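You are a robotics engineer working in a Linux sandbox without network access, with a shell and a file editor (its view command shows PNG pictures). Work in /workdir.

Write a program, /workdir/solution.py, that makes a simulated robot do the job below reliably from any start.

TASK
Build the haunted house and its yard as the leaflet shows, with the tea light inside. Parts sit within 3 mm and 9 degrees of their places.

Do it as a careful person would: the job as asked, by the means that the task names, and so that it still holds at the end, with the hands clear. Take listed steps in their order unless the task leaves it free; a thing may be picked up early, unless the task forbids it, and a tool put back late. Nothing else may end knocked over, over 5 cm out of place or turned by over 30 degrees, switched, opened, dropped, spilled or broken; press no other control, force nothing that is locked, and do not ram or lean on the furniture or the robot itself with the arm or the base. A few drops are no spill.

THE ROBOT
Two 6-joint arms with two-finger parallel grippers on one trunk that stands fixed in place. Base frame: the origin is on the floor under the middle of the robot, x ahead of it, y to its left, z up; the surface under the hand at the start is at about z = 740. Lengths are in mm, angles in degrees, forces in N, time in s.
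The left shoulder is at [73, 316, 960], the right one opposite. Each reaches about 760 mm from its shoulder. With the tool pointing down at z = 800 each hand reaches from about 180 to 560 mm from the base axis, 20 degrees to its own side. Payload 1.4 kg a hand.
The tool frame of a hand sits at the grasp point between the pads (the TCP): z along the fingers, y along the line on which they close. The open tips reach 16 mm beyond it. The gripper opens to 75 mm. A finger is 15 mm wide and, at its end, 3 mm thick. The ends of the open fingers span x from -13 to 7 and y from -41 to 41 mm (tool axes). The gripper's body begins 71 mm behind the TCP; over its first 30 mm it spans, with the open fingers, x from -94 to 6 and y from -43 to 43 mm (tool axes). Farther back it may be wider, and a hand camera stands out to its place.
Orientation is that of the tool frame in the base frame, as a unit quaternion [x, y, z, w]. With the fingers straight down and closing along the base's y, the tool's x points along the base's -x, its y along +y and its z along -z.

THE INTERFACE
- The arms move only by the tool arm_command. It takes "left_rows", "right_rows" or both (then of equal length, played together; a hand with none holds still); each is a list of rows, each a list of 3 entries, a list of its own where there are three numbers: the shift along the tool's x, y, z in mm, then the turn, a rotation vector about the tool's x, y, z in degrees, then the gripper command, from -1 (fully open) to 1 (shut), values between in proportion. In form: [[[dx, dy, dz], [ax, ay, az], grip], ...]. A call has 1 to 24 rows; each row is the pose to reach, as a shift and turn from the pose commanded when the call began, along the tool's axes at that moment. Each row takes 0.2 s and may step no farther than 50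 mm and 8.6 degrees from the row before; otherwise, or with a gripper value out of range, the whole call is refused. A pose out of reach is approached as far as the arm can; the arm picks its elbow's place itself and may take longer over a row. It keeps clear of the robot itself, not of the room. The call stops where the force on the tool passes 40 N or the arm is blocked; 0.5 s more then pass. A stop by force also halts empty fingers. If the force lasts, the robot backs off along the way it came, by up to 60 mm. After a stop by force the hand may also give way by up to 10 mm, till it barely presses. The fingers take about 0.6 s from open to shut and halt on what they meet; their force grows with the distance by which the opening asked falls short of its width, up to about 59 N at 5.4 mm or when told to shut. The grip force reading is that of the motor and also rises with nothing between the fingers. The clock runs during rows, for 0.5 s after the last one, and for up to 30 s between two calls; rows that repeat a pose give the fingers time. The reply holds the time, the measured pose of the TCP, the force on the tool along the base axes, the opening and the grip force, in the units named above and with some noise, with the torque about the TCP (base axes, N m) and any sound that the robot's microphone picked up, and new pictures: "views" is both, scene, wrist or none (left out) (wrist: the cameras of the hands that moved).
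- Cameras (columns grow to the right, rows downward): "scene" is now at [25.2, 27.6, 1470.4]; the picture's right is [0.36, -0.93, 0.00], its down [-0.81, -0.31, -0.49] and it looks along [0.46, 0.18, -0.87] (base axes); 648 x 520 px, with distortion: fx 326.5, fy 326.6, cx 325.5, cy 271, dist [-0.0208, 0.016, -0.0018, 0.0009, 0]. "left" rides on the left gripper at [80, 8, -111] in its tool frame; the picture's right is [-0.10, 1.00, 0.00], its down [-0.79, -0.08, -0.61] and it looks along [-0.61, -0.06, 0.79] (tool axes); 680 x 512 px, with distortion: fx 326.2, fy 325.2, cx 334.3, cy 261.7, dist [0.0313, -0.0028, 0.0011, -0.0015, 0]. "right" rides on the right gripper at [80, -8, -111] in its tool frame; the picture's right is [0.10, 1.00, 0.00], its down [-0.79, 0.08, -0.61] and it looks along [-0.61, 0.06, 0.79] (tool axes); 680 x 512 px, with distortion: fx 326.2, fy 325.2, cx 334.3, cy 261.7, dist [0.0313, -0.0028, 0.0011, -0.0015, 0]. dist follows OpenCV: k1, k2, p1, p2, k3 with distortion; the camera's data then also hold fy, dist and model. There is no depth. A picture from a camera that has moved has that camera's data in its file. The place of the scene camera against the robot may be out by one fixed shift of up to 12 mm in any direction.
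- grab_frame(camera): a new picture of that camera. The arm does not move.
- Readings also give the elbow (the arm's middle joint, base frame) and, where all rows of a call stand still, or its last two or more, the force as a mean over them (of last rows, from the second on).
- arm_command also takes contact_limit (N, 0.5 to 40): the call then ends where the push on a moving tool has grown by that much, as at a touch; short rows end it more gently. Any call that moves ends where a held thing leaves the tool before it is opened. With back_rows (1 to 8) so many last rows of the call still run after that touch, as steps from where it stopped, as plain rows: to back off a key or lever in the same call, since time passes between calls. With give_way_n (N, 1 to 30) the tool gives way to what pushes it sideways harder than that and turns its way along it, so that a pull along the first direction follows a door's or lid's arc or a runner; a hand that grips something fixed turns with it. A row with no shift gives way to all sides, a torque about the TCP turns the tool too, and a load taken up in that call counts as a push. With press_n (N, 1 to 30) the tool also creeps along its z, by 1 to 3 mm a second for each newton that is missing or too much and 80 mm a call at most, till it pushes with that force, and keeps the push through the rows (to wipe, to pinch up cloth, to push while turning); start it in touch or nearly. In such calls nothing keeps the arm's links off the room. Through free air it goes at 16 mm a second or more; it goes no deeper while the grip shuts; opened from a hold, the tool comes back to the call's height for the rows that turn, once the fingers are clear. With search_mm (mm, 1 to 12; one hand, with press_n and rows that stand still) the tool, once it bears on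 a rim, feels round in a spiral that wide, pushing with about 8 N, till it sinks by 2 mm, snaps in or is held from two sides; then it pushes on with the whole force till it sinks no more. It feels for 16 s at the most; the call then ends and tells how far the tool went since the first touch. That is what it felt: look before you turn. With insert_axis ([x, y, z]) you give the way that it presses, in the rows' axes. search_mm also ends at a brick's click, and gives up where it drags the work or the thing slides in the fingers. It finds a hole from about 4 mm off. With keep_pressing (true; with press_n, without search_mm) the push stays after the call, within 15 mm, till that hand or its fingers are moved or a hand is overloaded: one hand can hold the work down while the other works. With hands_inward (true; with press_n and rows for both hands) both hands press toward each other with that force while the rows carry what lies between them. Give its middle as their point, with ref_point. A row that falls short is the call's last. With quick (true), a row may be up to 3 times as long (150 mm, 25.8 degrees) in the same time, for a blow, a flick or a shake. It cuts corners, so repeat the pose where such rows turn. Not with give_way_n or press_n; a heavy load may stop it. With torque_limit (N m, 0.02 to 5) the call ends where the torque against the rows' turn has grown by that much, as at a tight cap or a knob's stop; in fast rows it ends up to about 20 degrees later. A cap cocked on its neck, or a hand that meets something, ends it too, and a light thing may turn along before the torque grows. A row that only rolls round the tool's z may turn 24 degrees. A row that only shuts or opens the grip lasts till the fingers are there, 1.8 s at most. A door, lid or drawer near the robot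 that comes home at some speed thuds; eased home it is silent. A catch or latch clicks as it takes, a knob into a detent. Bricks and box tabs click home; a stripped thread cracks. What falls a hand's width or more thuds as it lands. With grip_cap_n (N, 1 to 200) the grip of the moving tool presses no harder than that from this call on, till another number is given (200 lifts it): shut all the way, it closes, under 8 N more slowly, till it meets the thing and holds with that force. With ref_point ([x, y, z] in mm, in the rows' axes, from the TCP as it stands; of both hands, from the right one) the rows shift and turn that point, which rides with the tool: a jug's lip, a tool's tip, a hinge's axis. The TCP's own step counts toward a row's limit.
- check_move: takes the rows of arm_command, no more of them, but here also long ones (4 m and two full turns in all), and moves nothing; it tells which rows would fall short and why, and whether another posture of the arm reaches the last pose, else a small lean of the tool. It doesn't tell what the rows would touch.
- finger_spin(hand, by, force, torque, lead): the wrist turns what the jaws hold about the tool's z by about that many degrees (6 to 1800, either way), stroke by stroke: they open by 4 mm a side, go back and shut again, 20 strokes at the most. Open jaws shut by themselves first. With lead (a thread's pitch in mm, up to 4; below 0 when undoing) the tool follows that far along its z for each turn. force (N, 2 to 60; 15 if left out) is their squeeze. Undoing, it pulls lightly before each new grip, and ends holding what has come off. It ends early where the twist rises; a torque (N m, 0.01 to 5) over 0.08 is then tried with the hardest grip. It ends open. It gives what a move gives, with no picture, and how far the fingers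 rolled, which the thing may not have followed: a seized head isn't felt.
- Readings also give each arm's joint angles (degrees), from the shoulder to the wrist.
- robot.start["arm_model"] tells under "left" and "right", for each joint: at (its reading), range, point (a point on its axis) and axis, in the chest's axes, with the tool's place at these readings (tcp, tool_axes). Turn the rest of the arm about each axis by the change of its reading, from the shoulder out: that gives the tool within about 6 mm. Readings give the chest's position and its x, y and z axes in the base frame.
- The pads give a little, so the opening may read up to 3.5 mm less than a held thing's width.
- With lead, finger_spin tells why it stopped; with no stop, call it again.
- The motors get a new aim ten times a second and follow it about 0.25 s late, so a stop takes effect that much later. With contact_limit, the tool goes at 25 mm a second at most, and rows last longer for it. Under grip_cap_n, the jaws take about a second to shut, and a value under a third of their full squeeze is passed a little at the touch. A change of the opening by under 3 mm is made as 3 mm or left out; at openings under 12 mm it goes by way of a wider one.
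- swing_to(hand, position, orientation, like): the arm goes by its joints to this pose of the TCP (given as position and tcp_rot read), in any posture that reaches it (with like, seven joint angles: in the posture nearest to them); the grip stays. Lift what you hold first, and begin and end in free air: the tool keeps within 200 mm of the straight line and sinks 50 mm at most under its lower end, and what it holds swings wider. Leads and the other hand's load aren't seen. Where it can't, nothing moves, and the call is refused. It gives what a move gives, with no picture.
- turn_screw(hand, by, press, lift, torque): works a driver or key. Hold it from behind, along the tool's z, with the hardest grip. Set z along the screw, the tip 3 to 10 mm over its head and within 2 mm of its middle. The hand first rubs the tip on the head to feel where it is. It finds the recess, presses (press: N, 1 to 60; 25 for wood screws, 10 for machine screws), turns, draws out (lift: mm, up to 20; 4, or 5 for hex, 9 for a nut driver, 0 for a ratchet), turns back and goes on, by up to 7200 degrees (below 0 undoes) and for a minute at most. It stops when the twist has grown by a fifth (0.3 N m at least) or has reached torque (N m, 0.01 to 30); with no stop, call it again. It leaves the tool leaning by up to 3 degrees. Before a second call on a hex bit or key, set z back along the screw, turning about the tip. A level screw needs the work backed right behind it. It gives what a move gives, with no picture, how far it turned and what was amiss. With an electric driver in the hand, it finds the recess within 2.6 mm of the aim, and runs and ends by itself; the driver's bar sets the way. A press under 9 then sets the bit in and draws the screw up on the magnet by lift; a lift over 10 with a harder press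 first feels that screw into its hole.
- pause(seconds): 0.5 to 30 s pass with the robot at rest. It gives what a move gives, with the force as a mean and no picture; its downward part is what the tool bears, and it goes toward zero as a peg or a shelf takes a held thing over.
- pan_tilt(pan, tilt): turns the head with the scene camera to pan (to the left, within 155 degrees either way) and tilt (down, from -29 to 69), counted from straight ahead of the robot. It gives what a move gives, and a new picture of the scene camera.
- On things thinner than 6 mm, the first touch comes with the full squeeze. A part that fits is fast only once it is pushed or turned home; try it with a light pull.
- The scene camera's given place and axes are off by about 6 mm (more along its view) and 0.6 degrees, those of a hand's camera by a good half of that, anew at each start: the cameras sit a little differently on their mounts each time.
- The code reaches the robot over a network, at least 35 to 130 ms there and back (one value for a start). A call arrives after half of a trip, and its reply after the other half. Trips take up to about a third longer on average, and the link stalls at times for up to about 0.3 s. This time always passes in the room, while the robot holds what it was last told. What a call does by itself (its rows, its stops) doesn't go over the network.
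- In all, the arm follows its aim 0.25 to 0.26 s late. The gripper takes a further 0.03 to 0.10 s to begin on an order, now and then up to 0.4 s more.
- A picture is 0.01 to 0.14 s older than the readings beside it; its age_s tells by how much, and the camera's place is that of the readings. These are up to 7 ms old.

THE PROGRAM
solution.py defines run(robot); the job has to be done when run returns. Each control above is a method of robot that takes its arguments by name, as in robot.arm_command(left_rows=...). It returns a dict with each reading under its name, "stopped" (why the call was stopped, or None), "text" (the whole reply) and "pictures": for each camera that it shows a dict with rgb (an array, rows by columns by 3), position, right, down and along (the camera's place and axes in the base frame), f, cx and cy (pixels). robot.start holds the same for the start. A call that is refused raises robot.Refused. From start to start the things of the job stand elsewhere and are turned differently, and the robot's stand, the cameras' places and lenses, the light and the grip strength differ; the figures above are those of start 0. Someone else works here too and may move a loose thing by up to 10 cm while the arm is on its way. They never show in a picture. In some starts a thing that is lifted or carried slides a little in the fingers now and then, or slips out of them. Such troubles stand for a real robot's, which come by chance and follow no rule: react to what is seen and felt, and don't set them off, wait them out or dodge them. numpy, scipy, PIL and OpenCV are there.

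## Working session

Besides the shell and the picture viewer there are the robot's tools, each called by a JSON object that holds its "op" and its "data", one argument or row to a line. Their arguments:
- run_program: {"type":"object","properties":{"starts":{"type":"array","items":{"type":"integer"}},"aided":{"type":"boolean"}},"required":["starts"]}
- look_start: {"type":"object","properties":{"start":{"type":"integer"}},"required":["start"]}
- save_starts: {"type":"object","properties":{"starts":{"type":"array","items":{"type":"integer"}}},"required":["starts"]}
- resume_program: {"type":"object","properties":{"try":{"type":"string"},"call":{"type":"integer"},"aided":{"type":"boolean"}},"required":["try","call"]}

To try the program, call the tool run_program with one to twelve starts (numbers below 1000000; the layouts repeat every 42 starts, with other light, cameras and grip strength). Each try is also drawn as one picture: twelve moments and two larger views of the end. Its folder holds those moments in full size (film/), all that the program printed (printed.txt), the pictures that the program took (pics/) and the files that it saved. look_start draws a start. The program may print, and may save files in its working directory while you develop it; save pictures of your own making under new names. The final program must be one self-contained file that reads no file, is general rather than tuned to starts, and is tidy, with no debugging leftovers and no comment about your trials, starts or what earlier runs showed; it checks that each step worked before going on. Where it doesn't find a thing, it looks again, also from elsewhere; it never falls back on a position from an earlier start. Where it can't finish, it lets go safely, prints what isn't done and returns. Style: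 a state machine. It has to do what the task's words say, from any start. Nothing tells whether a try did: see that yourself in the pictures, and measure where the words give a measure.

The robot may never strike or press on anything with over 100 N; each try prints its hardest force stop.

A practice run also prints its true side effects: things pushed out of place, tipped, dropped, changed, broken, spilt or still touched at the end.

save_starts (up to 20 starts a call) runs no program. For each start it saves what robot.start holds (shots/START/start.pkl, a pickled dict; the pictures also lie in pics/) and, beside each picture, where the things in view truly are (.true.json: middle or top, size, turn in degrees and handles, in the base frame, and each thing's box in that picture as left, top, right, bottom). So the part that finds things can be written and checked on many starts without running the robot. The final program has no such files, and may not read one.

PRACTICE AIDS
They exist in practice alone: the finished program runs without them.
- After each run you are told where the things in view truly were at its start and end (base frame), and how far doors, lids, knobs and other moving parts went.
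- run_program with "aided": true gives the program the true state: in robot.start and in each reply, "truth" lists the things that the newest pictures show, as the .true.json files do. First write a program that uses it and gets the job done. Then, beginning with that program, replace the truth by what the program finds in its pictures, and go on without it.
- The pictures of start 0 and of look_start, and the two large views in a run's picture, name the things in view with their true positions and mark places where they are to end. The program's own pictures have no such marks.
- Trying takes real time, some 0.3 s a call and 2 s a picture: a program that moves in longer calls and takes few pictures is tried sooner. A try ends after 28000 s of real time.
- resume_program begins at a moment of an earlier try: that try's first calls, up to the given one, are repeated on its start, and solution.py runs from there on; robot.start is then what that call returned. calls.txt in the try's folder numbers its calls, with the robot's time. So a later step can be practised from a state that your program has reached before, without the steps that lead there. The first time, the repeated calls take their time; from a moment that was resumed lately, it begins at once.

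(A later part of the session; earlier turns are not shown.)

```bash
cd /workdir/dev; cat src/45_eyes.py src/50_moving.py src/65_finding.py
```

```text
class Eyes:
    def __init__(self, robot, belief, rng):
        self.robot, self.belief, self.rng = robot, belief, rng
        self.lenses = {camera: Lens(data) for camera, data in robot.start["pictures"].items()}

    def take(self, camera):
        return Picture(camera, self.robot.grab_frame(camera=camera)["pictures"][camera])

    def match(self, picture, edges, relation, least_share, floor=None):
        """Fit edges to a picture; None if they are not in view."""
        T, H, prior = self.belief.predict(relation)
        if len(edges) < 12 or edges.in_picture(picture, T)[2].sum() < 8:
            return None
        fit = fine_fit(picture, edges, T, prior, coarse_fit(picture, edges, T, prior, self.rng))
        fit.found, fit.lesson = fit.share > least_share and fit.surprise < 60, (relation, H, prior)
        if floor is not None:
            gained = inv(fit.covariance) - inv(prior)
            fit.covariance = inv(inv(prior) + gained @ inv(np.eye(6) + np.diag(np.square(floor)) @ gained))
        return fit

    def accept(self, fit):
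        if fit:
            self.belief.learn(*fit.lesson, fit.pose, fit.covariance)
        return fit

    def fingers(self, picture):
        hand = picture.camera
        return self.accept(self.match(picture, finger_edges(self.belief.arms[hand].opening),
                                      lambda x: inv(self.belief.mount(hand, x)), 0.5))

    def thing(self, picture, name, without=None, least_share=0.5):
        """Fit a thing, with the pieces that stand in it, where it is believed to be."""
        belief, room = self.belief, Room(self.belief)
        view = belief.camera(picture)
        names = [name] + [child for child in belief.children(name) if child != without]
        edges = Edges.join([room.edges_seen(part, view, picture.camera, picture).moved(
            inv(room.poses[name]) @ room.poses[part]) for part in names])
        return self.match(picture, edges, lambda x: inv(belief.camera(picture, x)) @ belief.pose(name, x),
                          least_share, [0.4] * 3 + [0.15] * 3 if len(names) > 1 else None)

    def find(self, picture, name, moves=None, frame=np.eye(4), without=None):
        """Learn where a thing is. If it fits poorly, it is also sought as far round as it may have moved."""
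        fit = self.thing(picture, name, without)
        if fit is not None and moves is not None and (fit.share < 0.75 or fit.surprise > 25):
            before = self.belief.P.copy()
            self.belief.loosen(name, moves, frame)
            wider = self.thing(picture, name, without)
            sure = wider and (name in BOARDS or wider.share > 0.68 and wider.amount > 25)
            if sure and wider.share > fit.share + (0.1 if fit.surprise < 25 else -0.03):
                return self.accept(wider)
            self.belief.P = before
        return self.accept(fit)

    def likely_poses(self, picture, name, area, level, yaws, count, apart):
        """The upright poses within an area that fit a picture best, judged coarsely."""
        belief = self.belief
        view, middle = belief.camera(picture), np.mean(area, 0)
        parts = [(name, np.eye(4))] + [(child, belief.local(child)) for child in belief.children(name)]
        blur = 8 if kind_of(name) in ("base", "rack") else 4
        step = 0.65 * blur * norm(view[:3, 3] - (*middle, level)) / picture.focal[0]
        spots = np.array([shift(x, y, level) for x in np.arange(area[0][0], area[1][0], step)
                          for y in np.arange(area[0][1], area[1][1], step)])
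        poses, scores = [], []
        for yaw in yaws:
            eye = inv(flat(*middle, level, yaw)) @ view
            edges = Edges.join([facing_edges(SHAPES[kind_of(part)], (inv(local) @ eye)[:3, 3]).moved(local)
                                for part, local in parts])
            poses.append(spots @ turn(2, yaw))
            scores.append(edge_scores(picture, edges, inv(view) @ poses[-1], blur, 20 * blur))
        poses, scores, best = np.concatenate(poses), np.concatenate(scores), []
        for _ in range(count):
            best.append(poses[scores.argmax()])
            scores[norm(poses[:, :2, 3] - best[-1][:2, 3]) < apart] = -9
        return best

    def choose(self, picture, name, poses, spread, least_share=0.5):
        """Put a thing at the one of several poses where it fits the picture best; gives that fit."""
        belief, rated = self.belief, []
        before = belief.things[name].parent, belief.local(name), spread
        for pose in poses:
            belief.put(name, None, pose, spread)
            fit = self.thing(picture, name, least_share=least_share)
            if fit:
                rated.append((fit.share * min(fit.amount, 30), fit, pose))
        if not rated:
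            belief.put(name, *before)
            return None
        _, fit, pose = max(rated, key=lambda entry: entry[0])
        belief.put(name, None, pose, spread)
        return self.accept(fit)

    def viewpoints(self, hand, target, distances, count=5000, elevations=(12, 90)):
        """Reachable tool poses from which the hand's camera has a point in its clear field."""
        rng, mount = self.rng, camera_mount(hand)
        rise = np.degrees(np.arcsin(rng.uniform(*np.sin(np.radians(elevations)), count)))
        views = (shift(*target) @ turn(2, rng.uniform(0, 360, count)) @ turn(0, 90 + rise)
                 @ twist(np.outer(-rng.uniform(*distances, count), np.eye(6)[2]))
                 @ turn(2, rng.uniform(0, 360, count)) @ turn(0, -rng.uniform(8, 20, count)))
        tools = views @ inv(mount)
        postures = self.belief.postures(hand, tools)
        good = slack(postures) > 7
        return tools[good], views[good], postures[good]

    def best_views(self, hand, target, names, distances, elevations=(12, 90), facing=None, alone=False):
        """Free tool poses that show the named things, the most telling first."""
        room = Room(self.belief)
        tools, views, postures = self.viewpoints(hand, target, distances, elevations=elevations)
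        effort = norm((postures - room.postures[hand]) * (1, 1, 1, 0.5, 0.5, 0.3)) / 100
        aslant = 0 if facing is None else 1 - abs(unit(views[:, :3, 3] - target) @ facing)
        order = np.argsort(0.5 * effort + 2 * aslant + self.rng.uniform(0, 1, len(tools)))
        free = []
        for batch in np.array_split(order[:600], 12):
            if len(free) < 24 and len(batch):
                free += list(batch[room.clearance(hand, tools[batch], alone=alone, rough=True) > 20])
        rated = []
        for i in free[:24]:
            room.suppose(hand, tools[i])
            gain = sum(self.gain(room, name, views[i], hand) for name in names)
            rated.append((gain - effort[i], i))
        return [tools[i] for _, i in sorted(rated, reverse=True)]

    def gain(self, room, name, view, camera):
        """How much a picture would tell about where a thing is."""
        lens, T = self.lenses[camera], inv(view) @ room.poses[name]
        edges = room.edges_seen(name, view, camera, lens)
        if len(edges) < 12:
            return -5.0
        _, normals, weights = edges.in_picture(lens, T)
        J = np.einsum("ni,nia->na", normals, pixel_jacobian(lens, edges, T))
        J *= np.maximum(self.belief.spread(name), [0.3] * 3 + [0.1] * 3)
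        return np.linalg.slogdet(np.eye(6) + (J.T * weights) @ J / (0.35 + weights.sum() / 300))[1] / 2
# --------------------------------------------------------------------------
# Moving the arms
# --------------------------------------------------------------------------

STICTION = np.array([0.09, 0.42, 0.22, 0.2, 0.1, 0.3])  # how far each joint trails its command while it moves
STIFFNESS = np.array([80, 80, 80, 12, 10, 10]) * 1000 * math.pi / 180  # N mm per degree


class Trouble(Exception):
    """A step did not go as it should."""


class NoRoute(Trouble):
    """An arm cannot get there; it has touched nothing."""


def between(A, B, step=49.0, turn_step=8.4):
    """Poses on the straight way from A to B, without A."""
    d = untwist(inv(A) @ B)
    count = max(1, math.ceil(norm(d[:3]) / step), math.ceil(norm(d[3:]) / turn_step))
    return ramp(A, B, count)


def ramp(A, B, count):
    return list(A @ twist(np.arange(1, count + 1)[:, None] / count * untwist(inv(A) @ B)))


class Arms:
    def __init__(self, robot, belief, rng):
        self.robot, self.belief, self.rng = robot, belief, rng
        belief.read(robot.start)
        self.aims = {hand: arm.reading for hand, arm in belief.arms.items()}
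        self.grips = {hand: -1.0 for hand in SIDE}

    def play(self, hand, aims, **options):
        """Lead a hand through poses given as the arm reads them."""
        aims = [pose for A, B in zip([self.aims[hand], *aims], aims) for pose in between(A, B)]
        for first in range(0, len(aims), 24):
            some = aims[first:first + 24]
            steps = untwist(inv(self.aims[hand]) @ np.array(some))
            rows = [[step[:3].tolist(), step[3:].tolist(), self.grips[hand]] for step in steps]
            reply = self.robot.arm_command(**{hand + "_rows": rows}, **options)
            self.belief.read(reply)
            short = next((reply[key] for key in reply if "reach" in key), None)
            self.aims[hand] = self.belief.arms[hand].reading if short or reply["stopped"] else some[-1]
            if short:
                raise NoRoute(f"the {hand} arm fell short: {short}")
            if reply["stopped"]:
                raise Trouble(f"the {hand} arm stopped: {reply['stopped']}")

    def set_opening(self, hand, opening):
        """The jaws go to this opening with the hand's next move."""
        self.grips[hand] = 1 - 2 * opening / FULL_OPENING

    def jaws(self, hand, opening, **options):
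        self.set_opening(hand, opening)
        self.play(hand, [self.aims[hand]] * 2, **options)

    def posture_for(self, hand, goal):
        """The posture for a true tool pose, or for one a little short of it."""
        for short in (0, 2, 4):
            posture = self.belief.posture(hand, drawn_in(hand, goal, short))
            if slack(posture) > -1:
                return posture
        raise NoRoute(f"a pose is out of the {hand} arm's reach")

    def travel(self, hand, posture, insist=False, step=45.0):
        """Go to a posture round all obstacles; if it insists, also by a narrow way."""
        room = Room(self.belief)
        room.openings[hand] = max(room.openings[hand], (1 - self.grips[hand]) * FULL_OPENING / 2)
        route = room.route(hand, posture, self.rng) or insist and room.route(hand, posture, self.rng, 4.0)
        if not route:
            raise NoRoute(f"no free way for the {hand} arm")
        aims, last = [], posture_of(hand, self.aims[hand])
        for q in route:
            fine = forward(hand, last + np.linspace(0, 1, 41)[:, None] * (q - last))
            distances, angles = gap(fine[:-1], fine[1:])
            along = np.r_[0, np.cumsum(np.maximum(distances / step, angles / 7.5))]
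            parts = np.interp(np.linspace(0, along[-1], math.ceil(along[-1]) + 2)[1:], along, np.linspace(0, 1, 41))
            aims += list(forward(hand, last + parts[:, None] * (q - last)))
            aims.append(aims[-1])
            last = q
        self.play(hand, aims)

    def park(self, hand, posture=PARKED):
        if abs(self.belief.arms[hand].joints - posture).max() > 3:
            self.travel(hand, posture, posture is PARKED)

    def go(self, hand, goal, then=()):
        """Travel to a true tool pose. The other arm makes way for it, and for the poses that follow."""
        posture, other = self.posture_for(hand, goal), OTHER[hand]
        for aside in (self.belief.arms[other].joints, HOME, PARKED):
            room = Room(self.belief).suppose(other, self.belief.tools(other, aside))
            if aside is PARKED or room.from_other_arm(hand, np.array([goal, *then])).min() > 22:
                try:
                    self.park(other, aside)
                    return self.travel(hand, posture, aside is PARKED)
                except NoRoute:
                    if aside is PARKED:
                        raise

    def slide(self, hand, *goals, step=15.0):
        """Go straight to each of some true tool poses; the joints are led by as much as friction holds them back."""
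        aims, last = [], posture_of(hand, self.belief.arms[hand].reading)
        for goal in goals:
            wanted = self.posture_for(hand, goal)
            start, end = forward(hand, np.array([last, wanted]) + STICTION * np.clip((wanted - last) / 0.08, -1, 1))
            aims += [start] + between(start, end, step, 3.0)
            last = wanted
        self.play(hand, aims)

    def settle(self, hand, goal, tolerance, frame=np.eye(4), tries=4):
        """Correct the tool's pose until a frame that rides on it is where it should be."""
        for _ in range(tries):
            if (abs(untwist(inv(goal @ frame) @ self.belief.pose(hand) @ frame)[:3]) < tolerance).all():
                return
            self.slide(hand, goal)

    def bearing(self, hand, goal, force, point, command=None):
        """The command under which the tool, held at a true pose, exerts a force at a point: alone, or on top of a command."""
        wanted = self.posture_for(hand, goal)
        moved = apply(forward(hand, wanted + np.vstack([np.zeros(6), 0.01 * np.eye(6)])), apply(inv(goal), [point]))[:, 0]
        torques = (moved[1:] - moved[0]) @ force / math.radians(0.01)
        return forward(hand, (wanted if command is None else posture_of(hand, command)) + torques / STIFFNESS)

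    def relax(self, hand):
        """Stop pushing, and stay where the arm is."""
        self.play(hand, ramp(self.aims[hand], self.belief.arms[hand].reading, 2))
# --------------------------------------------------------------------------
# Finding the things
# --------------------------------------------------------------------------

TABLE = np.array([(200, -560), (700, 600)])
NOWHERE = shift(z=-500)
IN_SLOT = [0.5, 0.2, 0.2, 0.5, 0.2, 0.2]
LOOSE_IN_PLACE = np.array([1.5, 1.5, 2.5, 3, 2.5, 2])
BOARD_MOVES, LOOSE_MOVES = [8, 8, 0, 0, 0, 4], [6, 6, 2, 3, 3, 7]


@dataclass
class Search:
    """How a thing is sought in a picture from afar."""
    side: tuple  # the range of y where it is sought first
    yaws: range
    candidates: int
    spread: list
    alike: tuple = (np.eye(4),)  # poses in which it looks much the same


RACK_YAWS, ROOF_ALIKE = range(-114, -65, 6), (np.eye(4), flat(9, 0, 0, 180))
SEARCHES = {
    "base": Search((-200, 300), range(0, 360, 8), 2, [8, 8, 0.1, 0.05, 0.05, 4], tuple(turn(2, [0, 90, 180, 270]))),
    "left rack": Search((100, 560), RACK_YAWS, 3, [8, 8, 0.1, 0.05, 0.05, 4]),
    "right rack": Search((-480, 0), RACK_YAWS, 3, [8, 8, 0.1, 0.05, 0.05, 4]),
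    "left roof board": Search((-480, 100), range(0, 180, 12), 4, [5, 5, 3, 4, 4, 7], ROOF_ALIKE),
    "right roof board": Search((-480, 100), range(0, 180, 12), 4, [5, 5, 3, 4, 4, 7], ROOF_ALIKE),
    "tea light": Search((-520, 100), range(1), 6, [4, 4, 5, 6, 6, 0]),
}


class Missing(Trouble):
    """A thing is not where it was."""

    def __init__(self, name):
        super().__init__(f"the {name} is not where it was")
        self.name = name


def tilt_of(pose):
    return math.degrees(math.acos(min(1.0, pose[2, 2])))


class Finder:
    def __init__(self, robot, belief, arms, eyes):
        self.robot, self.belief, self.arms, self.eyes = robot, belief, arms, eyes
        for name in SEARCHES:
            belief.put(name, None, NOWHERE, [0] * 6)
        for name, spot in STOCK.items():
            belief.put(name, spot.board, spot.place, IN_SLOT)
        belief.keep_out = [(np.eye(4), np.array([(200, -900, 0), (1200, 900, 885.0)]))]
        self.behind, self.front = None, None

    def search(self, picture, name, widely):
        """Seek a thing in one picture: near where it last was, or else on its side of the table."""
        search, last = SEARCHES[name], self.belief.pose(name)
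        area, yaws = np.c_[TABLE[:, 0], search.side], search.yaws
        if widely:
            area, yaws = TABLE, range(0, 360, yaws.step) if len(yaws) > 1 else yaws
        elif last[2, 3] > 0:
            area = last[:2, 3] + [[-130], [130]]
            yaws = heading(last) + np.arange(-42, 43, 6) if name in RACKS else yaws
        poses = self.eyes.likely_poses(picture, name, area, TOP - 4 * (name == "tea light"), yaws, search.candidates, 40)
        others = np.array([self.belief.pose(other)[:3, 3] for other in LOOSE if other != name])
        poses = [pose @ alike for pose in poses for alike in search.alike
                 if name in BOARDS or norm(others - pose[:3, 3]).min() > 45]
        return self.eyes.choose(picture, name, poses, search.spread)

    def overviews(self):
        """Pictures of the whole table: from the head with the arms out of its way, then from elsewhere."""
        for hand in SIDE:
            self.arms.park(hand)
        yield self.eyes.take("scene")
        for pan in (0, -25, 25):
            yield Picture("scene", self.robot.pan_tilt(pan=pan, tilt=58)["pictures"]["scene"])
        for hand in SIDE:
            self.arms.park(hand, np.array([15, 0, 75, 90, 90, 0.0]))
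            yield self.eyes.take(hand)
            self.arms.park(hand)

    def survey(self, names):
        """Find things from afar; gives those that were not found."""
        for attempt, picture in enumerate(self.overviews()):
            for name in (name for name in BOARDS if name not in names):
                self.eyes.find(picture, name, BOARD_MOVES)
            names = [name for name in names if not self.search(picture, name, attempt > 0)]
            if not names:
                break
        if not set(names) & set(BOARDS):
            self.fence_in()
        return names

    def fence_in(self):
        """Keep the arms high wherever other things may stand: behind the boards and beside the kit."""
        corners = {name: footprint(name, self.belief.pose(name)) for name in SEARCHES if self.belief.pose(name)[2, 3] > 0}
        if self.behind is None:
            x = np.mean([self.belief.pose(rack)[0, 3] for rack in RACKS])
            self.front = min(corners[rack][:, 0].min() for rack in RACKS)
            foot = max(x + 185, corners["base"][:, 0].max() + 35)
            self.behind = [(self.belief.pose("left rack"), np.array([(-200, 170, -50), (170, 500, 115.0)])),
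                           (shift(foot, 0, TABLE_Z) @ turn(1, 25), np.array([(0, -1200, 0), (600, 1200, 330.0)]))]
        across = np.concatenate(list(corners.values()))[:, 1]
        self.belief.keep_out = self.behind + [(np.eye(4), np.array([(200, low, 0), (1200, high, 860.0)])) for low, high in (
            (across.max() + 120, 1200), (-1200, across.min() - 120))]

    def view(self, hand, views):
        """Take a picture from the first of some tool poses that the hand can get to."""
        for tool in views[:5]:
            try:
                self.arms.go(hand, tool)
                return self.eyes.take(hand)
            except NoRoute:
                continue
        return None

    def boards_in(self, picture, without=None):
        return {name: self.eyes.find(picture, name, BOARD_MOVES, without=without) for name in BOARDS}

    def calibrate(self, hand, wanted=4):
        """Learn an arm's errors from pictures of its fingers and of the base in unlike postures."""
        used, good = [self.belief.arms[hand].joints], 0
        for _ in range(wanted + 3):
            tools, _, postures = self.eyes.viewpoints(hand, self.belief.pose("base")[:3, 3], (250, 340), elevations=(42, 90))
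            unlike = np.min([norm((postures - q) * (0.5, 1, 1, 1, 1, 0.5)) for q in used], 0)
            tools = tools[np.argsort(abs(unlike - 60) + norm(postures - used[-1]) / 8)[:100]]
            picture = self.view(hand, tools[Room(self.belief).clearance(hand, tools, alone=True, rough=True) > 27])
            if picture is None:
                continue
            used.append(self.belief.arms[hand].joints)
            if good < 2:
                self.eyes.fingers(picture)
            good += bool(self.boards_in(picture)["base"])
            if good == wanted:
                return
        raise Missing("base")

    def close_views(self, name, count, distances=(170, 250), elevations=(45, 90)):
        """Pictures of a thing from nearby, by the nearer hand first."""
        middle = apply(self.belief.pose(name), SKINS[kind_of(name)]).mean(0)
        for hand in sorted(SIDE, key=lambda hand: -SIDE[hand] * middle[1]):
            for _ in range(count):
                picture = self.view(hand, self.eyes.best_views(hand, middle, [name], distances, elevations, alone=True))
                if picture is not None:
                    yield picture

    def examine(self, name):
        """A close look at a loose thing, which may lie either way round, and aslant on a board's edge."""
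        search, last = SEARCHES[name], self.belief.pose(name)
        level = [flat(*last[:2, 3], TOP + 0.5, heading(last)) @ alike for alike in search.alike]
        aslant = [pose @ shift(z=10) @ turn(2, way) @ turn(0, 20) @ turn(2, -way) @ shift(z=-10)
                  for pose in level for way in range(0, 360, 60)]
        lower = [shift(z=-BOARD) @ pose for pose in level]
        for picture in self.close_views(name, 2):
            self.boards_in(picture)
            spread = np.multiply(search.spread, (1, 1, 1.5, 1.2, 1.2, 1))
            fit = self.eyes.choose(picture, name, level, spread, 0.75) or self.eyes.choose(picture, name, level + lower + aslant, spread, 0.6)
            if fit:
                pose = self.belief.pose(name)
                support = min((TABLE_Z, TOP), key=lambda z: abs(z - pose[2, 3]))
                if tilt_of(pose) < 6 and abs(pose[2, 3] - support) < 5:
                    self.belief.put(name, None, flat(*pose[:2, 3], support, heading(pose)), np.multiply(spread, 0.3))
                    self.eyes.find(picture, name)
                return
        raise Missing(name)

    def offset(self, picture, name):
        """How far a piece is seen from the place it was put in: distance and angle, or None if it is not seen."""
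        belief = self.belief
        if not self.eyes.find(picture, belief.things[name].parent, BOARD_MOVES, without=name):
            return None
        before = belief.x.copy(), belief.P.copy()
        belief.loosen(name, LOOSE_IN_PLACE * (1, 1, 1, 1, 1, name != "tea light"))
        fit = self.eyes.find(picture, name)
        middle = shift(*SKINS[kind_of(name)].mean(0))
        offset = gap(belief.things[name].nominal @ middle, belief.local(name) @ middle)
        belief.x, belief.P = before
        return offset if fit else None

    def confirm(self, name, cameras):
        """Whether a piece sits where it was put, by pictures from where the hands are and, if need be, from elsewhere."""
        against = 0
        for picture in itertools.chain(map(self.eyes.take, cameras), self.close_views(name, 2, (170, 300), (20, 70))):
            offset = self.offset(picture, name)
            if offset is not None and offset[0] < 2.9 and offset[1] < 6:
                self.eyes.find(picture, name)
                return True
            against += offset is not None
            if against > 1:
                break
        return False
```

```bash
cd /workdir/dev; cat src/60_planning.py
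```

```text
# --------------------------------------------------------------------------
# Planning: which hand takes a piece, how, and whether it is set down on the way
# --------------------------------------------------------------------------

BACK_OFF, HOVER = 32.0, 13.0  # from a grasp along the fingers; over a joint
TAKING_GAP, LEAVING_GAP = 17.0, 9.5  # how much wider than the piece the jaws open
STOP_COST, SLIDE_COST, NO_WAY = 5.0, 4.0, 60.0
LATER = 0.93  # what a step's cost counts for, against the step before it
OUTLIERS = block((-94, 6), (-46, 46), (-66,)) + block((95,), (-22, 22), (-105,)) + block((-80, -8), (-36, 36), (-170,))
LAY_BYS = [Spot(board, flat(x, y, 0, yaw), "flat", 0) for board, x, y, yaw in (
    ("base", 55, -62, 90), ("base", 0, -62, 90), ("base", -55, -62, 90), ("base", 72, -50, 0), ("base", 72, 45, 0),
    ("right rack", -70, -70, 0), ("right rack", 0, -70, 0), ("right rack", 70, -70, 0))]


class NoWay(Trouble):
    """A piece cannot be moved as the boards now lie."""


def strain(margin, least, ample):
    """Cost of a small margin: nothing if it is ample, infinite below the least."""
    return np.where(margin < least, np.inf, 4 * np.clip((ample - margin) / (ample - least), 0, 1)**2)


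def jaw_gap(grasp, taking):
    return min(grasp.width + (TAKING_GAP if taking else LEAVING_GAP), FULL_OPENING)


class Station:
    """One hand with one piece at one pose: what each grasp costs there.

    Each grasp may be used in a few manners: when taking, with the plate leaning by its play in the slot;
    when leaving, hooked in from either side.
    """

    def __init__(self, room, name, hand, spot, pose, taking):
        self.room, self.name, self.hand, self.spot, self.pose, self.taking = room, name, hand, spot, pose, taking
        self.grasps, self.board = GRASPS[kind_of(name)], room.poses.get(spot.board, np.eye(4))
        if taking:
            self.manners = (0.0, 2.5, -2.5) if spot.joint == "slot" else (0.0,)
        else:
            self.manners = (0,) if spot.joint in ("lap", "flat") else (1, -1)
        self.tightness = np.full((len(self.grasps), len(self.manners)), np.nan)

    @cached_property
    def tools(self):
        """Tool poses in the room, by grasp, manner and moment."""
        grips, mouth, tools = np.array([grasp.pose for grasp in self.grasps]), shift(z=self.spot.stroke), []
        for manner in self.manners:
            seat = self.board @ self.pose @ turn(0, manner * self.taking)
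            moments = [seat @ grips, seat @ grips @ shift(z=-BACK_OFF), seat @ mouth @ shift(z=HOVER) @ grips]
            if manner and not self.taking:
                edge, draw, lean = hooking(self.spot.joint, manner)
                moments += [seat @ mouth @ leaning(edge, lean, offset) @ grips
                            for offset in ((0, 0, -2), (0, -3 * draw, HOVER))]
            tools.append(np.stack(moments, 1))
        return np.stack(tools, 1)

    def reach_after(self, move):
        """Cost of the reach, by grasp and manner, if the board were moved so."""
        postures = self.room.belief.postures(self.hand, move @ self.tools)
        least = slack(postures).min(2)
        from_trunk = box_distance(apply(forward(self.hand, np.nan_to_num(postures)), OUTLIERS), ROBOT_BOXES[0]).min((2, 3))
        return (strain(least, 1.0 if self.taking else 2.0, 9.0) + strain(from_trunk, 9, 26)
                + np.abs(self.manners) * self.taking * 0.6)

    @cached_property
    def reach(self):
        return self.reach_after(np.eye(4))

    def costs(self, move=None):
        """Cost of each grasp in its best manner; too low for those not yet measured."""
        reach = self.reach if move is None else self.reach_after(move)
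        return (reach + np.where(np.isnan(self.tightness), 0, self.tightness)).min(1)

    def measure(self, index):
        """Work out how much room a grasp leaves round the hand and the arm."""
        if np.isnan(self.tightness[index, 0]):
            tools = self.tools[index]
            least = self.room.emptied().clearance(self.hand, tools.reshape(-1, 4, 4), jaw_gap(self.grasps[index], self.taking),
                                                  [self.name], alone=True).reshape(len(tools), -1).min(1)
            self.tightness[index] = strain(least, 0.4, 1.5) if self.spot.joint == "recess" else strain(least, 2.0, 9.0)

    def manner(self, index):
        self.measure(index)
        return self.manners[(self.reach[index] + self.tightness[index]).argmin()]


@dataclass
class Hop:
    """A piece is taken at one station and left at another."""
    cost: float
    index: int  # of the grasp
    start: Station
    end: Station


def best_hop(pairs, bar=NO_WAY, tried=()):
    """The cheapest hop between pairs of stations, each pair with an extra cost; rather not a grasp already tried."""
    def totals(start, end, extra):
        habit = [grasp.cost + 2.0 * tried.count((start.hand, i)) for i, grasp in enumerate(start.grasps)]
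        return start.costs() + end.costs() + extra + habit

    pairs = [pair for pair in pairs if pair[0].hand == pair[1].hand and np.isfinite(pair[0].costs()).any()]
    table = np.array([totals(*pair) for pair in pairs] or [[np.inf]])
    while table.min() < bar:
        row, index = np.unravel_index(table.argmin(), table.shape)
        start, end, extra = pairs[row]
        end.measure(index)
        if np.isfinite(end.costs()[index]):
            start.measure(index)
        cost = totals(start, end, extra)[index]
        if cost <= table[row, index]:
            return Hop(cost, index, start, end)
        table[row, index] = cost
    return None


class Ways:
    """The ways to take a piece to its place: directly, or by setting it down once where it can be held anew."""

    def __init__(self, room, spots, name):
        self.room, self.spots, self.name, source = room, spots, name, spots[name]
        source = replace(source, place=inv(room.poses.get(source.board, np.eye(4))) @ room.poses[name])
        self.source = self.stations(source, source.place, True)
        self.goal = [station for pose in poses_at(LEAFLET[name], name) for station in self.stations(LEAFLET[name], pose, False)]

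    def stations(self, spot, pose, taking):
        return [Station(self.room, self.name, hand, spot, pose, taking) for hand in SIDE]

    def to_goal(self, starts):
        """A plate keeps the face that it showed in its rack to the front, if that comes cheap."""
        return [(start, end, 0.5 * (end.pose[:3, 0] @ end.spot.place[:3, 0] < 0)) for start in starts for end in self.goal]

    def stops(self):
        """Free spots where the piece can be set down for a while, those that both hands reach well first."""
        room, name = self.room, self.name
        taken = [spot for other, spot in self.spots.items() if other != name]
        spots = LAY_BYS if name in LOOSE else [
            spot for owner, spot in [*LEAFLET.items(), *STOCK.items()]
            if spot.joint == "slot" and spot is not LEAFLET[name] and spot not in taken and half_foot(owner) >= half_foot(name)]
        for spot in sorted(spots, key=lambda spot: norm((room.poses[spot.board] @ spot.place)[:2, 3] - (330, 0))):
            for pose in poses_at(spot, name):
                skin = apply(room.poses[spot.board] @ pose, SKINS[kind_of(name)]) + (0, 0, 4)
                if room.distances(skin, [name, spot.board]).min() > 3:
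                    yield spot, pose

    def by_stop(self, tried=(), bar=NO_WAY, onward=True):
        best = None
        for spot, pose in self.stops():
            first = best_hop(itertools.product(self.source, self.stations(spot, pose, False), [STOP_COST]), bar, tried)
            rest = first and onward and best_hop(self.to_goal(self.stations(spot, pose, True)), bar - first.cost)
            if rest or first and not onward:
                best = replace(first, cost=first.cost + (rest.cost if rest else 0))
                bar = best.cost - 1
                if bar < STOP_COST + 2.5:
                    break
        return best

    def best(self, tried=()):
        """The first hop of the best way, with the cost of the whole way; None if there is none."""
        direct = best_hop(self.to_goal(self.source), tried=tried)
        if direct and direct.cost < STOP_COST + 3 or not (self.served(self.source) and self.served(self.goal)):
            return direct
        return self.by_stop(tried, direct.cost - 1 if direct else NO_WAY) or direct

    @staticmethod
    def served(stations):
        """Whether any grasp will do at one end of the way."""
        return best_hop((station, station, 0) for station in stations) is not None

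    def estimate(self, moves):
        """A quick and hopeful guess of the cost, if some boards were moved."""
        def by_hand(stations):
            costs = [station.costs(moves.get(station.spot.board)) for station in stations]
            return np.reshape(costs, (-1, len(SIDE), len(costs[0]))).min(0)

        habit = np.array([grasp.cost for grasp in self.source[0].grasps])
        source, goal = by_hand(self.source) + habit, by_hand(self.goal)
        return min((source + goal).min(), STOP_COST + 2 + min(source.min(), NO_WAY) + min((goal + habit).min(), NO_WAY))


def footprint(name, pose):
    box = SHAPES[kind_of(name)][0].box
    return apply(pose, block(box[:, 0], box[:, 1], (0,)))[[0, 2, 3, 1], :2]


def apart(a, b):
    """The widest gap between two convex outlines along one of their sides' normals; negative if they overlap."""
    normals = unit(np.vstack([np.roll(outline, 1, 0) - outline for outline in (a, b)])) @ [[0, 1], [-1, 0]]
    a, b = a @ normals.T, b @ normals.T
    return np.maximum(a.min(0) - b.max(0), b.min(0) - a.max(0)).max()


@dataclass
class Slide:
    """A board is drawn over the table to a new pose."""
    cost: float
    board: str
    goal: np.ndarray
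    handle: Hop = None


class Planner:
    def __init__(self, belief, spots):
        self.belief, self.spots, self.slid = belief, spots, Counter()

    def next_hop(self, name, tried, aside=False):
        ways = Ways(Room(self.belief), self.spots, name)
        hop = ways.by_stop(tried, onward=False) if aside else ways.best(tried)
        if hop is None:
            raise NoWay(f"no way to move the {name}")
        return hop

    def end_for(self, hop):
        """Where a held piece goes: as planned if that is still in reach, else to its place or to a stop."""
        ways, hand = Ways(Room(self.belief), self.spots, hop.end.name), hop.end.hand
        stops = (station for spot, pose in ways.stops() for station in ways.stations(spot, pose, False))
        for end in itertools.chain(ways.stations(hop.end.spot, hop.end.pose, False), ways.goal, stops):
            if end.hand == hand:
                end.measure(hop.index)
                if np.isfinite(end.costs()[hop.index]):
                    return end
        return hop.end

    def in_the_way(self, name):
        """A loose thing that lies where this piece is to go, or None."""
        room = Room(self.belief)
        skin = apply(room.poses["base"] @ LEAFLET[name].place, SKINS[kind_of(name)])
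        for other in (other for other in LOOSE if other != name and self.spots[other] is not LEAFLET[other]):
            if room.distances(skin + (0, 0, 15), [thing for thing in room.poses if thing != other]).min() < 8:
                return other
        return None

    def all_ways(self, room, todo):
        """The ways for the pieces still to do, each in the room as it will be at its turn."""
        spots, ways = self.spots, []
        for name in todo:
            ways.append(Ways(room, spots, name))
            room, spots = room.with_poses({name: room.poses["base"] @ LEAFLET[name].place}), spots | {name: LEAFLET[name]}
        return ways

    def passing(self, board, goal):
        """A board's outlines on its way to a pose."""
        return [footprint(board, pose) for pose in ramp(self.belief.pose(board), goal, 3)]

    def swept(self, slide):
        """The loose things that a sliding board would meet."""
        lying = [name for name in LOOSE if self.spots[name].board != slide.board and slide.board != "right rack"]
        return [name for name in lying if min(apart(outline, footprint(name, self.belief.pose(name)))
                                              for outline in self.passing(slide.board, slide.goal)) < 6]

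    def slides(self, board, shifts, turns, front):
        """The slides on which a board neither meets another nor leaves the table."""
        here, slides = self.belief.pose(board), []
        others = [footprint(name, self.belief.pose(name)) for name in BOARDS if name != board]
        least = [min(4.0, apart(footprint(board, here), other)) - 0.1 for other in others]
        for (x, y), yaw in itertools.product(shifts, turns):
            slide = Slide(SLIDE_COST * (1 + 3 * self.slid[board]), board, flat(here[0, 3] + x, here[1, 3] + y, TOP, heading(here) + yaw))
            if slide.goal[0, 3] > front + 50 and all(apart(outline, other) > room for outline in self.passing(board, slide.goal)
                                                     for other, room in zip(others, least)):
                overhang = max(0.0, front + 110 - slide.goal[0, 3])
                slide.cost += STOP_COST * len(self.swept(slide)) + math.hypot(x, y) / 60 + abs(yaw) / 20 + overhang / 15
                slides.append(slide)
        return slides

    def handle(self, slide):
        """The best way to hold a board all along a slide: by itself or by a plate that stands in it."""
        room, best = Room(self.belief), None
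        rooms = room, room.moved(slide.board, slide.goal)
        handles = [name for name in self.belief.children(slide.board) if self.spots[name].joint == "slot"]
        if slide.board == "base" and self.spots["tea light"] is not LEAFLET["tea light"]:
            handles = ["base"]
        for name in handles:
            spot = Spot(slide.board, inv(room.poses[slide.board]) @ room.poses[name], "flat", 0)
            pairs = [(*(Station(each, name, hand, spot, spot.place, True) for each in rooms), norm(spot.place[:2, 3]) / 60)
                     for hand in SIDE]
            best = best_hop(pairs, best.cost if best else NO_WAY) or best
        return best

    def best_slide(self, slides, ways, costs, todo):
        """The slide that makes the rest of the job cheapest, its next steps above all; None if the board is best left."""
        weights = LATER ** np.arange(len(todo))
        room, best, bar, hardest = Room(self.belief), None, weights @ costs, np.argsort(-weights * costs)
        guesses = [slide.cost + sum(weights[i] * ways[i].estimate({slide.board: slide.goal @ inv(room.poses[slide.board])})
                                    for i in hardest[:7]) for slide in slides]
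        judged = []
        for slide in (slides[i] for i in np.argsort(guesses)):
            if len(judged) == (3 if bar < 0.6 * NO_WAY else 8):
                break
            if any(gap(slide.goal, goal)[0] + 1.5 * gap(slide.goal, goal)[1] < 38 for goal in judged):
                continue
            slide.handle = self.handle(slide)
            if slide.handle:
                judged.append(slide.goal)
                total, after = slide.cost, self.all_ways(room.moved(slide.board, slide.goal), todo)
                for i in hardest:
                    total += weights[i] * self.cost(after[i]) if total < bar else 0
                if total < bar:
                    best, bar = slide, total
        return best

    def cost(self, ways):
        hop = ways.best()
        return hop.cost if hop else NO_WAY * (3 - ways.served(ways.source) - ways.served(ways.goal))

    def arrangement(self, todo, front):
        """The next slide that is worth while, or None."""
        ways = self.all_ways(Room(self.belief), todo)
        costs = [self.cost(way) for way in ways]
        for rack in (rack for rack in RACKS if not self.slid[rack]):
            on_rack = self.belief.children(rack) + Room(self.belief).lying_on(rack)
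            if any(way.name in on_rack and cost >= NO_WAY for way, cost in zip(ways, costs)):
                shifts = [(x, y) for x in (-40, -22, 22, 40) for y in (-15, 0, 15)]
                slide = self.best_slide(self.slides(rack, shifts, (-6, 0, 6), front), ways, costs, todo)
                if slide:
                    return slide
        if self.slid["base"] > 3 or max(costs) < 12 + 10 * self.slid["base"]:
            return None
        shifts = itertools.product(range(60, -220, -30), range(-60, 61, 20))
        return self.best_slide(self.slides("base", shifts, range(-20, 21, 10), front), ways, costs, todo)
```

```bash
cd /workdir/dev; cat src/70_skills.py
```

```text
# --------------------------------------------------------------------------
# Skills: taking hold, measuring what is held, fitting it, letting go
# --------------------------------------------------------------------------

IN_FINGERS = np.array([0.7, 0.2, 0.7, 0.3, 0.7, 0.3])  # doubt about a held piece, in the tool's axes
SLIPS = np.array([1.0, 0, 1.0, 0, 1.5, 0])  # how it may slide there
SEATED, LAID = [0.3, 0.3, 0.15, 0.6, 0.2, 0.4], [1.5, 1.5, 0.3, 0.3, 0.3, 1.5]
NUDGED = np.array([1.0, 1.0, 0, 0, 0, 0.5])
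FLEX, PAD_GIVE = [0.1, 0.15, 0.2, 0.6, 0.6, 0.5], [0.5, 0.3, 0.5, 1.0, 0.7, 0.7]  # under a push, unseen by the motors
LANDING = np.array([0, -2.2])  # where a leading edge is set down: along its joint, and across it toward the far wall
SOFT_GRIP, FULL_GRIP = 25, 200


class Dropped(Trouble):
    """The hand has lost what it held."""


def rubbing(phase, force):
    """A sideways force that goes round a figure of eight once while the phase goes from 0 to 1."""
    return force * np.array([0.6 * math.sin(4 * math.pi * phase), math.sin(2 * math.pi * phase), 0])


class Hand:
    """One hand at work on one thing."""

    def __init__(self, finder, side, name, grasp):
        self.finder, self.belief, self.arms, self.eyes = finder, finder.belief, finder.arms, finder.eyes
        self.side, self.name, self.grasp = side, name, grasp

    def holds(self):
        return self.belief.things[self.name].parent == self.side

    def check_grip(self):
        if abs(self.belief.arms[self.side].opening + 1 - self.grasp.width) > 1.8 + 0.07 * self.grasp.width:
            raise Dropped(f"the {self.name} is not between the fingers")

    def tool_for(self, pose):
        """Where the tool is when the held piece is at this pose."""
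        return pose @ inv(self.belief.local(self.name))

    def way_out(self, tool):
        """A straight way or two from a grasp to free air: along the fingers, then up."""
        room, ways = Room(self.belief), []
        opening = (1 - self.arms.grips[self.side]) * FULL_OPENING / 2
        for back, up in itertools.product((0, 20, 40, 60, 85), (0, 25, 50, 80, 110)):
            way = [tool @ shift(z=-back), shift(z=up) @ tool @ shift(z=-back)]
            if back + up > 35 and slack(self.belief.postures(self.side, np.array(way))).min() > 1:
                passed = np.array(between(tool, way[0], 12) + between(*way, 12))
                free = room.clearance(self.side, passed, opening, alone=True)
                ways.append((math.hypot(back, up) / 8 + 1.2 * up / 50 - min(free[-1], 18) - 5 * min(free.min(), 4), way))
        if not ways:
            raise NoRoute(f"no way to the {self.name}")
        return min(ways, key=lambda entry: entry[0])[1]

    def sight(self):
        """Find the thing, or the board it stands in, in the hand's own picture."""
        picture = self.eyes.take(self.side)
        self.eyes.fingers(picture)
        board = self.belief.things[self.name].parent or self.name
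        if board in LOOSE:
            self.finder.boards_in(picture)
        if not self.eyes.find(picture, board, LOOSE_MOVES if board in LOOSE else BOARD_MOVES):
            return False
        if board != self.name:
            self.eyes.find(picture, self.name)
        return True

    def take_hold(self, lean):
        def grip():
            return self.belief.pose(self.name) @ turn(0, lean) @ self.grasp.pose

        self.arms.set_opening(self.side, jaw_gap(self.grasp, True))
        planned = grip()
        corner, start = self.way_out(planned)
        self.arms.go(self.side, start, [corner, planned])
        if not self.sight():
            raise Missing(self.belief.things[self.name].parent or self.name)
        if gap(planned, grip())[0] > 12:
            raise Trouble(f"the {self.name} has moved")
        self.arms.slide(self.side, grip() @ inv(planned) @ corner, grip())
        self.sight()
        self.arms.settle(self.side, grip(), (2.0, 0.9, 2.0))
        self.arms.jaws(self.side, 0, grip_cap_n=SOFT_GRIP if self.name == "tea light" else FULL_GRIP)
        self.check_grip()

    def attach(self):
        """The pads have centred the piece and set it square between them."""
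        off = untwist(inv(self.belief.pose(self.side)) @ self.belief.pose(self.name) @ self.grasp.pose)
        self.belief.put(self.name, self.side, twist(off * (1, 0, 1, 0, 1, 0)) @ inv(self.grasp.pose), [0] * 6)
        self.belief.loosen(self.name, IN_FINGERS, self.grasp.pose)

    def draw_out(self, spot, height):
        """Lift the piece straight out of its joint, rocking it if it binds. Tells whether it came; else it is put back."""
        start, piece = self.belief.pose(self.side), self.belief.pose(self.name)
        up = (self.belief.pose(spot.board) @ spot.place)[:3, 2] if spot.board else np.array([0, 0, 1.0])
        for sideways in (0, 0.8, 1.5):
            if sideways:
                self.arms.play(self.side, [self.arms.bearing(
                    self.side, shift(*part * spot.stroke * up) @ start, piece[:3, :3] @ rubbing(2 * part, sideways) + 1.5 * up,
                    piece[:3, 3]) for part in np.linspace(0, 1, 24)])
            self.arms.slide(self.side, shift(*height * up) @ start, step=6)
            self.check_grip()
            self.shortfall = height - (self.belief.pose(self.side) - start)[:3, 3] @ up
            if spot.joint == "flat" or self.shortfall < 4.5:
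                return True
            self.arms.slide(self.side, start, step=6)
        return False

    def let_go(self):
        self.arms.relax(self.side)
        self.arms.jaws(self.side, jaw_gap(self.grasp, False), grip_cap_n=FULL_GRIP)

    def withdraw(self):
        self.arms.slide(self.side, *self.way_out(self.belief.pose(self.side)), step=12)

    def leave(self, spot, pose):
        """Let go of the piece, which sits at a spot, and draw the hand back."""
        self.let_go()
        if spot.joint == "flat":
            pose = inv(self.belief.pose(spot.board)) @ self.belief.pose(self.name)
            self.belief.put(self.name, spot.board, flat(*pose[:2, 3], 0, heading(pose)), LAID)
        else:
            self.belief.put(self.name, spot.board, pose, SEATED)
        self.withdraw()

    def drag(self, board, goal):
        """Slide a board over the table."""
        here, riders = self.belief.pose(board), Room(self.belief).lying_on(board)
        hold, pull = inv(here) @ self.belief.pose(self.side), unit(goal[:3, 3] - here[:3, 3])
        force = (2.0 if board == "base" else 4.0) * pull + (0, 0, 0.7)
        self.arms.play(self.side, [self.arms.bearing(self.side, pose @ hold, force, pose[:3, 3])
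                                   for pose in [here] + between(here, goal, 10, 2.5)])
        self.let_go()
        moved = self.belief.pose(self.side) @ inv(hold)
        self.belief.put(board, None, flat(*moved[:2, 3], TOP, heading(moved)), [2.5, 2.5, 0.1, 0.05, 0.05, 1.5])
        for name in riders:
            self.belief.put(name, None, self.belief.pose(board) @ inv(here) @ self.belief.pose(name), LOOSE_MOVES)
        self.withdraw()


class Fitting:
    """A held piece is fitted at a spot, watched by the other hand's camera."""

    def __init__(self, hand, spot, pose, manner):
        self.hand, self.spot, self.pose, self.manner = hand, spot, pose, manner
        self.belief, self.arms, self.eyes = hand.belief, hand.arms, hand.eyes
        self.side, self.name, self.watcher = hand.side, hand.name, None
        self.edge, self.draw, self.lean = hooking(spot.joint, manner) if manner else (np.zeros(3), 1, 0.0)
        self.aim = LANDING * bool(manner)

    def seat(self):
        """Where the piece is to end; a cross-lap follows the pieces that it goes onto."""
        belief, mouth, offset = self.belief, self.pose @ shift(z=self.spot.stroke), np.zeros(3)
        for mate in self.spot.mates:
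            moved = inv(mouth) @ belief.local(mate) @ inv(belief.things[mate].nominal) @ mouth
            offset[:2] += np.clip(moved[:2, 3], -2.5, 2.5) / len(self.spot.mates)
        return belief.pose(self.spot.board) @ self.pose @ shift(*offset)

    def state(self):
        """The piece's offsets and turns from its seat."""
        return untwist(inv(self.seat()) @ self.belief.pose(self.name))

    def tool(self, relative):
        return self.hand.tool_for(self.seat() @ relative)

    def leaning(self, along, across, height, lean=90.0):
        """The piece's pose with its leading edge so far from the joint's mouth."""
        return shift(z=self.spot.stroke) @ leaning(self.edge, np.clip(self.lean, -lean, lean), (along, across * self.draw, height))

    def leading(self, state):
        """How far the leading edge is from the joint's mouth."""
        return (apply(twist(state), [self.edge])[0] - self.edge - (0, 0, self.spot.stroke)) * (1, self.draw, 1)

    def push(self, relative, press, sideways=(0, 0, 0), point=(0, 0, 0), command=None):
        """The command that holds the piece at a pose and has it push; on a slope, it presses more downward than inward."""
        seat = self.seat()
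        force = seat[:3, :3] @ sideways - press * unit(seat[:3, 2] + (0, 0, 1))
        return self.arms.bearing(self.side, self.tool(relative), force, apply(seat @ relative, [point])[0], command)

    def arrive(self):
        self.arms.go(self.side, self.tool(self.leaning(*self.aim, HOVER)), [self.tool(np.eye(4))])
        self.hand.check_grip()

    def post_watcher(self):
        """The other hand goes where it sees the piece's face and the board, clear of all that is to come."""
        other, piece, seated = OTHER[self.side], self.belief.pose(self.name), self.tool(np.eye(4))
        busy = np.array([self.belief.pose(self.side), seated, seated @ shift(z=-60), shift(z=70) @ seated])
        middle = apply(np.array([piece, self.seat()]), SKINS[kind_of(self.name)]).mean((0, 1))
        views = self.eyes.best_views(other, middle, [self.name, self.name, self.spot.board], (160, 360),
                                     facing=None if self.name in LOOSE else piece[:3, 1])
        self.watcher = None
        for view in views[:8]:
            if Room(self.belief).suppose(other, view).from_other_arm(self.side, busy).min() > 10:
                try:
                    self.arms.travel(other, self.arms.posture_for(other, view))
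                    self.watcher = other
                    return
                except NoRoute:
                    continue

    def look(self):
        """Pictures of the piece and its joint; tells by how many cameras the board and the piece were seen."""
        seen = Counter()
        for camera in filter(None, (self.watcher, self.side)):
            picture = self.eyes.take(camera)
            seen["board"] += bool(self.eyes.find(picture, self.spot.board, BOARD_MOVES))
            for mate in self.spot.mates:
                self.eyes.find(picture, mate)
            seen[camera] += bool(self.eyes.find(picture, self.name, 6 * SLIPS, self.hand.grasp.pose))
        return seen

    def measure(self):
        """Make sure of where the piece sits in the fingers and where its joint is."""
        self.belief.loosen(self.name, SLIPS, self.hand.grasp.pose)
        self.belief.loosen(self.spot.board, NUDGED)
        for attempt in range(3):
            if attempt or self.watcher is None:
                self.post_watcher()
            seen = self.look()
            if seen["board"] and (seen[self.watcher] or seen[self.side] and (attempt or self.name in LOOSE)):
                return
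        if not seen["board"]:
            raise Missing(self.spot.board)

    def glance(self):
        """The state as the cameras show it while the piece is pressed, and arm and pads have given a little."""
        belief, board = self.belief, self.spot.board
        pictures = [self.eyes.take(camera) for camera in (self.watcher, self.side) if camera]
        belief.loosen(board, 0.7 * NUDGED)
        for picture in pictures[:-1]:
            self.eyes.find(picture, board, BOARD_MOVES)
        unstrained = belief.x.copy(), belief.P.copy()
        belief.loosen((self.side, "wobble"), FLEX)
        belief.loosen(self.name, PAD_GIVE, self.hand.grasp.pose)
        self.eyes.find(pictures[-1], board)
        for picture in pictures:
            self.eyes.find(picture, self.name)
        state = self.state()
        belief.x, belief.P = unstrained
        return state

    def hover(self, relative, tolerance):
        self.arms.slide(self.side, self.tool(relative))
        self.arms.settle(self.side, self.tool(relative), tolerance, self.belief.local(self.name) @ shift(*self.edge), 3)

    def follow(self, *legs):
        """Go through commands, each reached in its number of rows. They may lie beyond the arm's reach."""
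        aims = [self.arms.aims[self.side]]
        for aim, rows in legs:
            aims += ramp(aims[-1], aim, rows)
        with suppress(NoRoute):
            self.arms.play(self.side, aims[1:])
        self.hand.check_grip()

    def wiggle(self, relative, press, sideways):
        """Press, and rub round."""
        self.follow(*((self.push(relative @ turn(2, 0.9 * math.cos(6 * math.pi * phase)), press, rubbing(phase, sideways)), 1)
                      for phase in np.linspace(0, 1, 13)))

    def land(self):
        """Set the leading edge down in the joint's mouth. Where it is seen to have missed, lift it and aim off."""
        for _ in range(4):
            self.hover(self.leaning(*self.aim, 3.5), (1.3, 1.3, 2.0))
            self.arms.slide(self.side, self.tool(self.leaning(*self.aim, -3)), step=2.5)
            along, across, height = self.leading(self.glance())
            if abs(along) < 1.35 and -4 < across < -0.3 and height < 1.2 or height < -0.8 and abs(along) < 2.5 and across < 1:
                return True
            self.aim = np.clip(self.aim - 0.7 * ((along, across) - LANDING), LANDING - 4, LANDING + 4)
        return False

    def hook(self):
        """Draw the leading edge against the joint's far wall, and right the piece there; tells whether it has sunk in."""
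        pull, landed = np.array([0, 1.3 * self.draw, 0]), self.leading(self.state())[2]
        drawn = self.push(self.leaning(*self.aim, 0), 0, pull, self.edge, self.arms.aims[self.side])
        self.follow((drawn, 4), (drawn, 1), (self.push(self.leaning(0, 0.3, -2), 2.2, pull, self.edge), 2),
                    (self.push(self.leaning(0, 0.3, -4, 3.0), 2.7, pull / 2, self.edge), 6))
        for sideways in (1.2, 0):
            if self.leading(self.state())[2] < min(landed - 2.2, -3) or self.leading(self.glance())[2] < -2.5:
                return True
            if sideways:
                self.wiggle(self.leaning(0, 0, -3, 2.0), 2.7, sideways)
        return False

    def lower(self):
        """Lower the piece in short steps; where it is held up, centre it anew, and then rub it in."""
        stroke, stalls = self.spot.stroke, 0
        self.hover(shift(z=stroke + 4), (0.9, 0.7, 2.5))
        while self.state()[2] > 1.5:
            wanted = max(self.state()[2] - 9, -2.0)
            self.arms.slide(self.side, self.tool(shift(z=wanted)), step=5)
            self.hand.check_grip()
            height = self.state()[2]
            if height < max(wanted + 3.5, 1.5):
                continue
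            stalls += 1
            if stalls > 5:
                return False
            if height < stroke - 4 and (height < TAB + 1.5 or stalls > 2):
                self.wiggle(shift(z=height), self.press, 0.3 * self.press + 0.35 * stalls)
            else:
                self.hover(shift(z=height + 3), 9.0)
                self.belief.loosen(self.spot.board, NUDGED)
                self.look()
                self.hover(shift(z=height + 3), (0.6, 0.6, 2.5))
        return True

    @property
    def press(self):
        return 1.5 if self.name == "bat" else 2.8

    def press_home(self):
        """Press the piece down, upright, till it is seen to be home."""
        highest, widest = {"recess": (4.0, 4.0), "flat": (3.0, 8.0)}.get(self.spot.joint, (1.6, 3.0))
        if self.manner or self.spot.joint == "flat":
            self.follow((self.push(np.eye(4), self.press), 4))
        for sideways in (0.4, 0.6, 0):
            seen = self.glance()
            if seen[2] < highest or not sideways:
                return seen[2] < highest and norm(seen[:2]) < widest
            self.wiggle(np.eye(4), self.press, sideways * self.press)

    def insert(self):
        """Tells whether the piece went home."""
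        if self.spot.joint == "flat":
            self.arms.slide(self.side, self.tool(np.eye(4)), step=5)
        elif not (self.land() and self.hook() if self.manner else self.lower()):
            return False
        return self.press_home()

    def back_out(self):
        """Take the piece off its joint, upright and centred so that it does not bind; tells whether it came."""
        height = self.state()[2]
        if height < self.spot.stroke - 2.5:
            self.arms.slide(self.side, self.tool(shift(z=height)))
        if not self.hand.draw_out(self.spot, max(self.spot.stroke + 12 - self.state()[2], 4)):
            return False
        self.arms.slide(self.side, self.tool(self.leaning(*self.aim, HOVER)))
        return True
```

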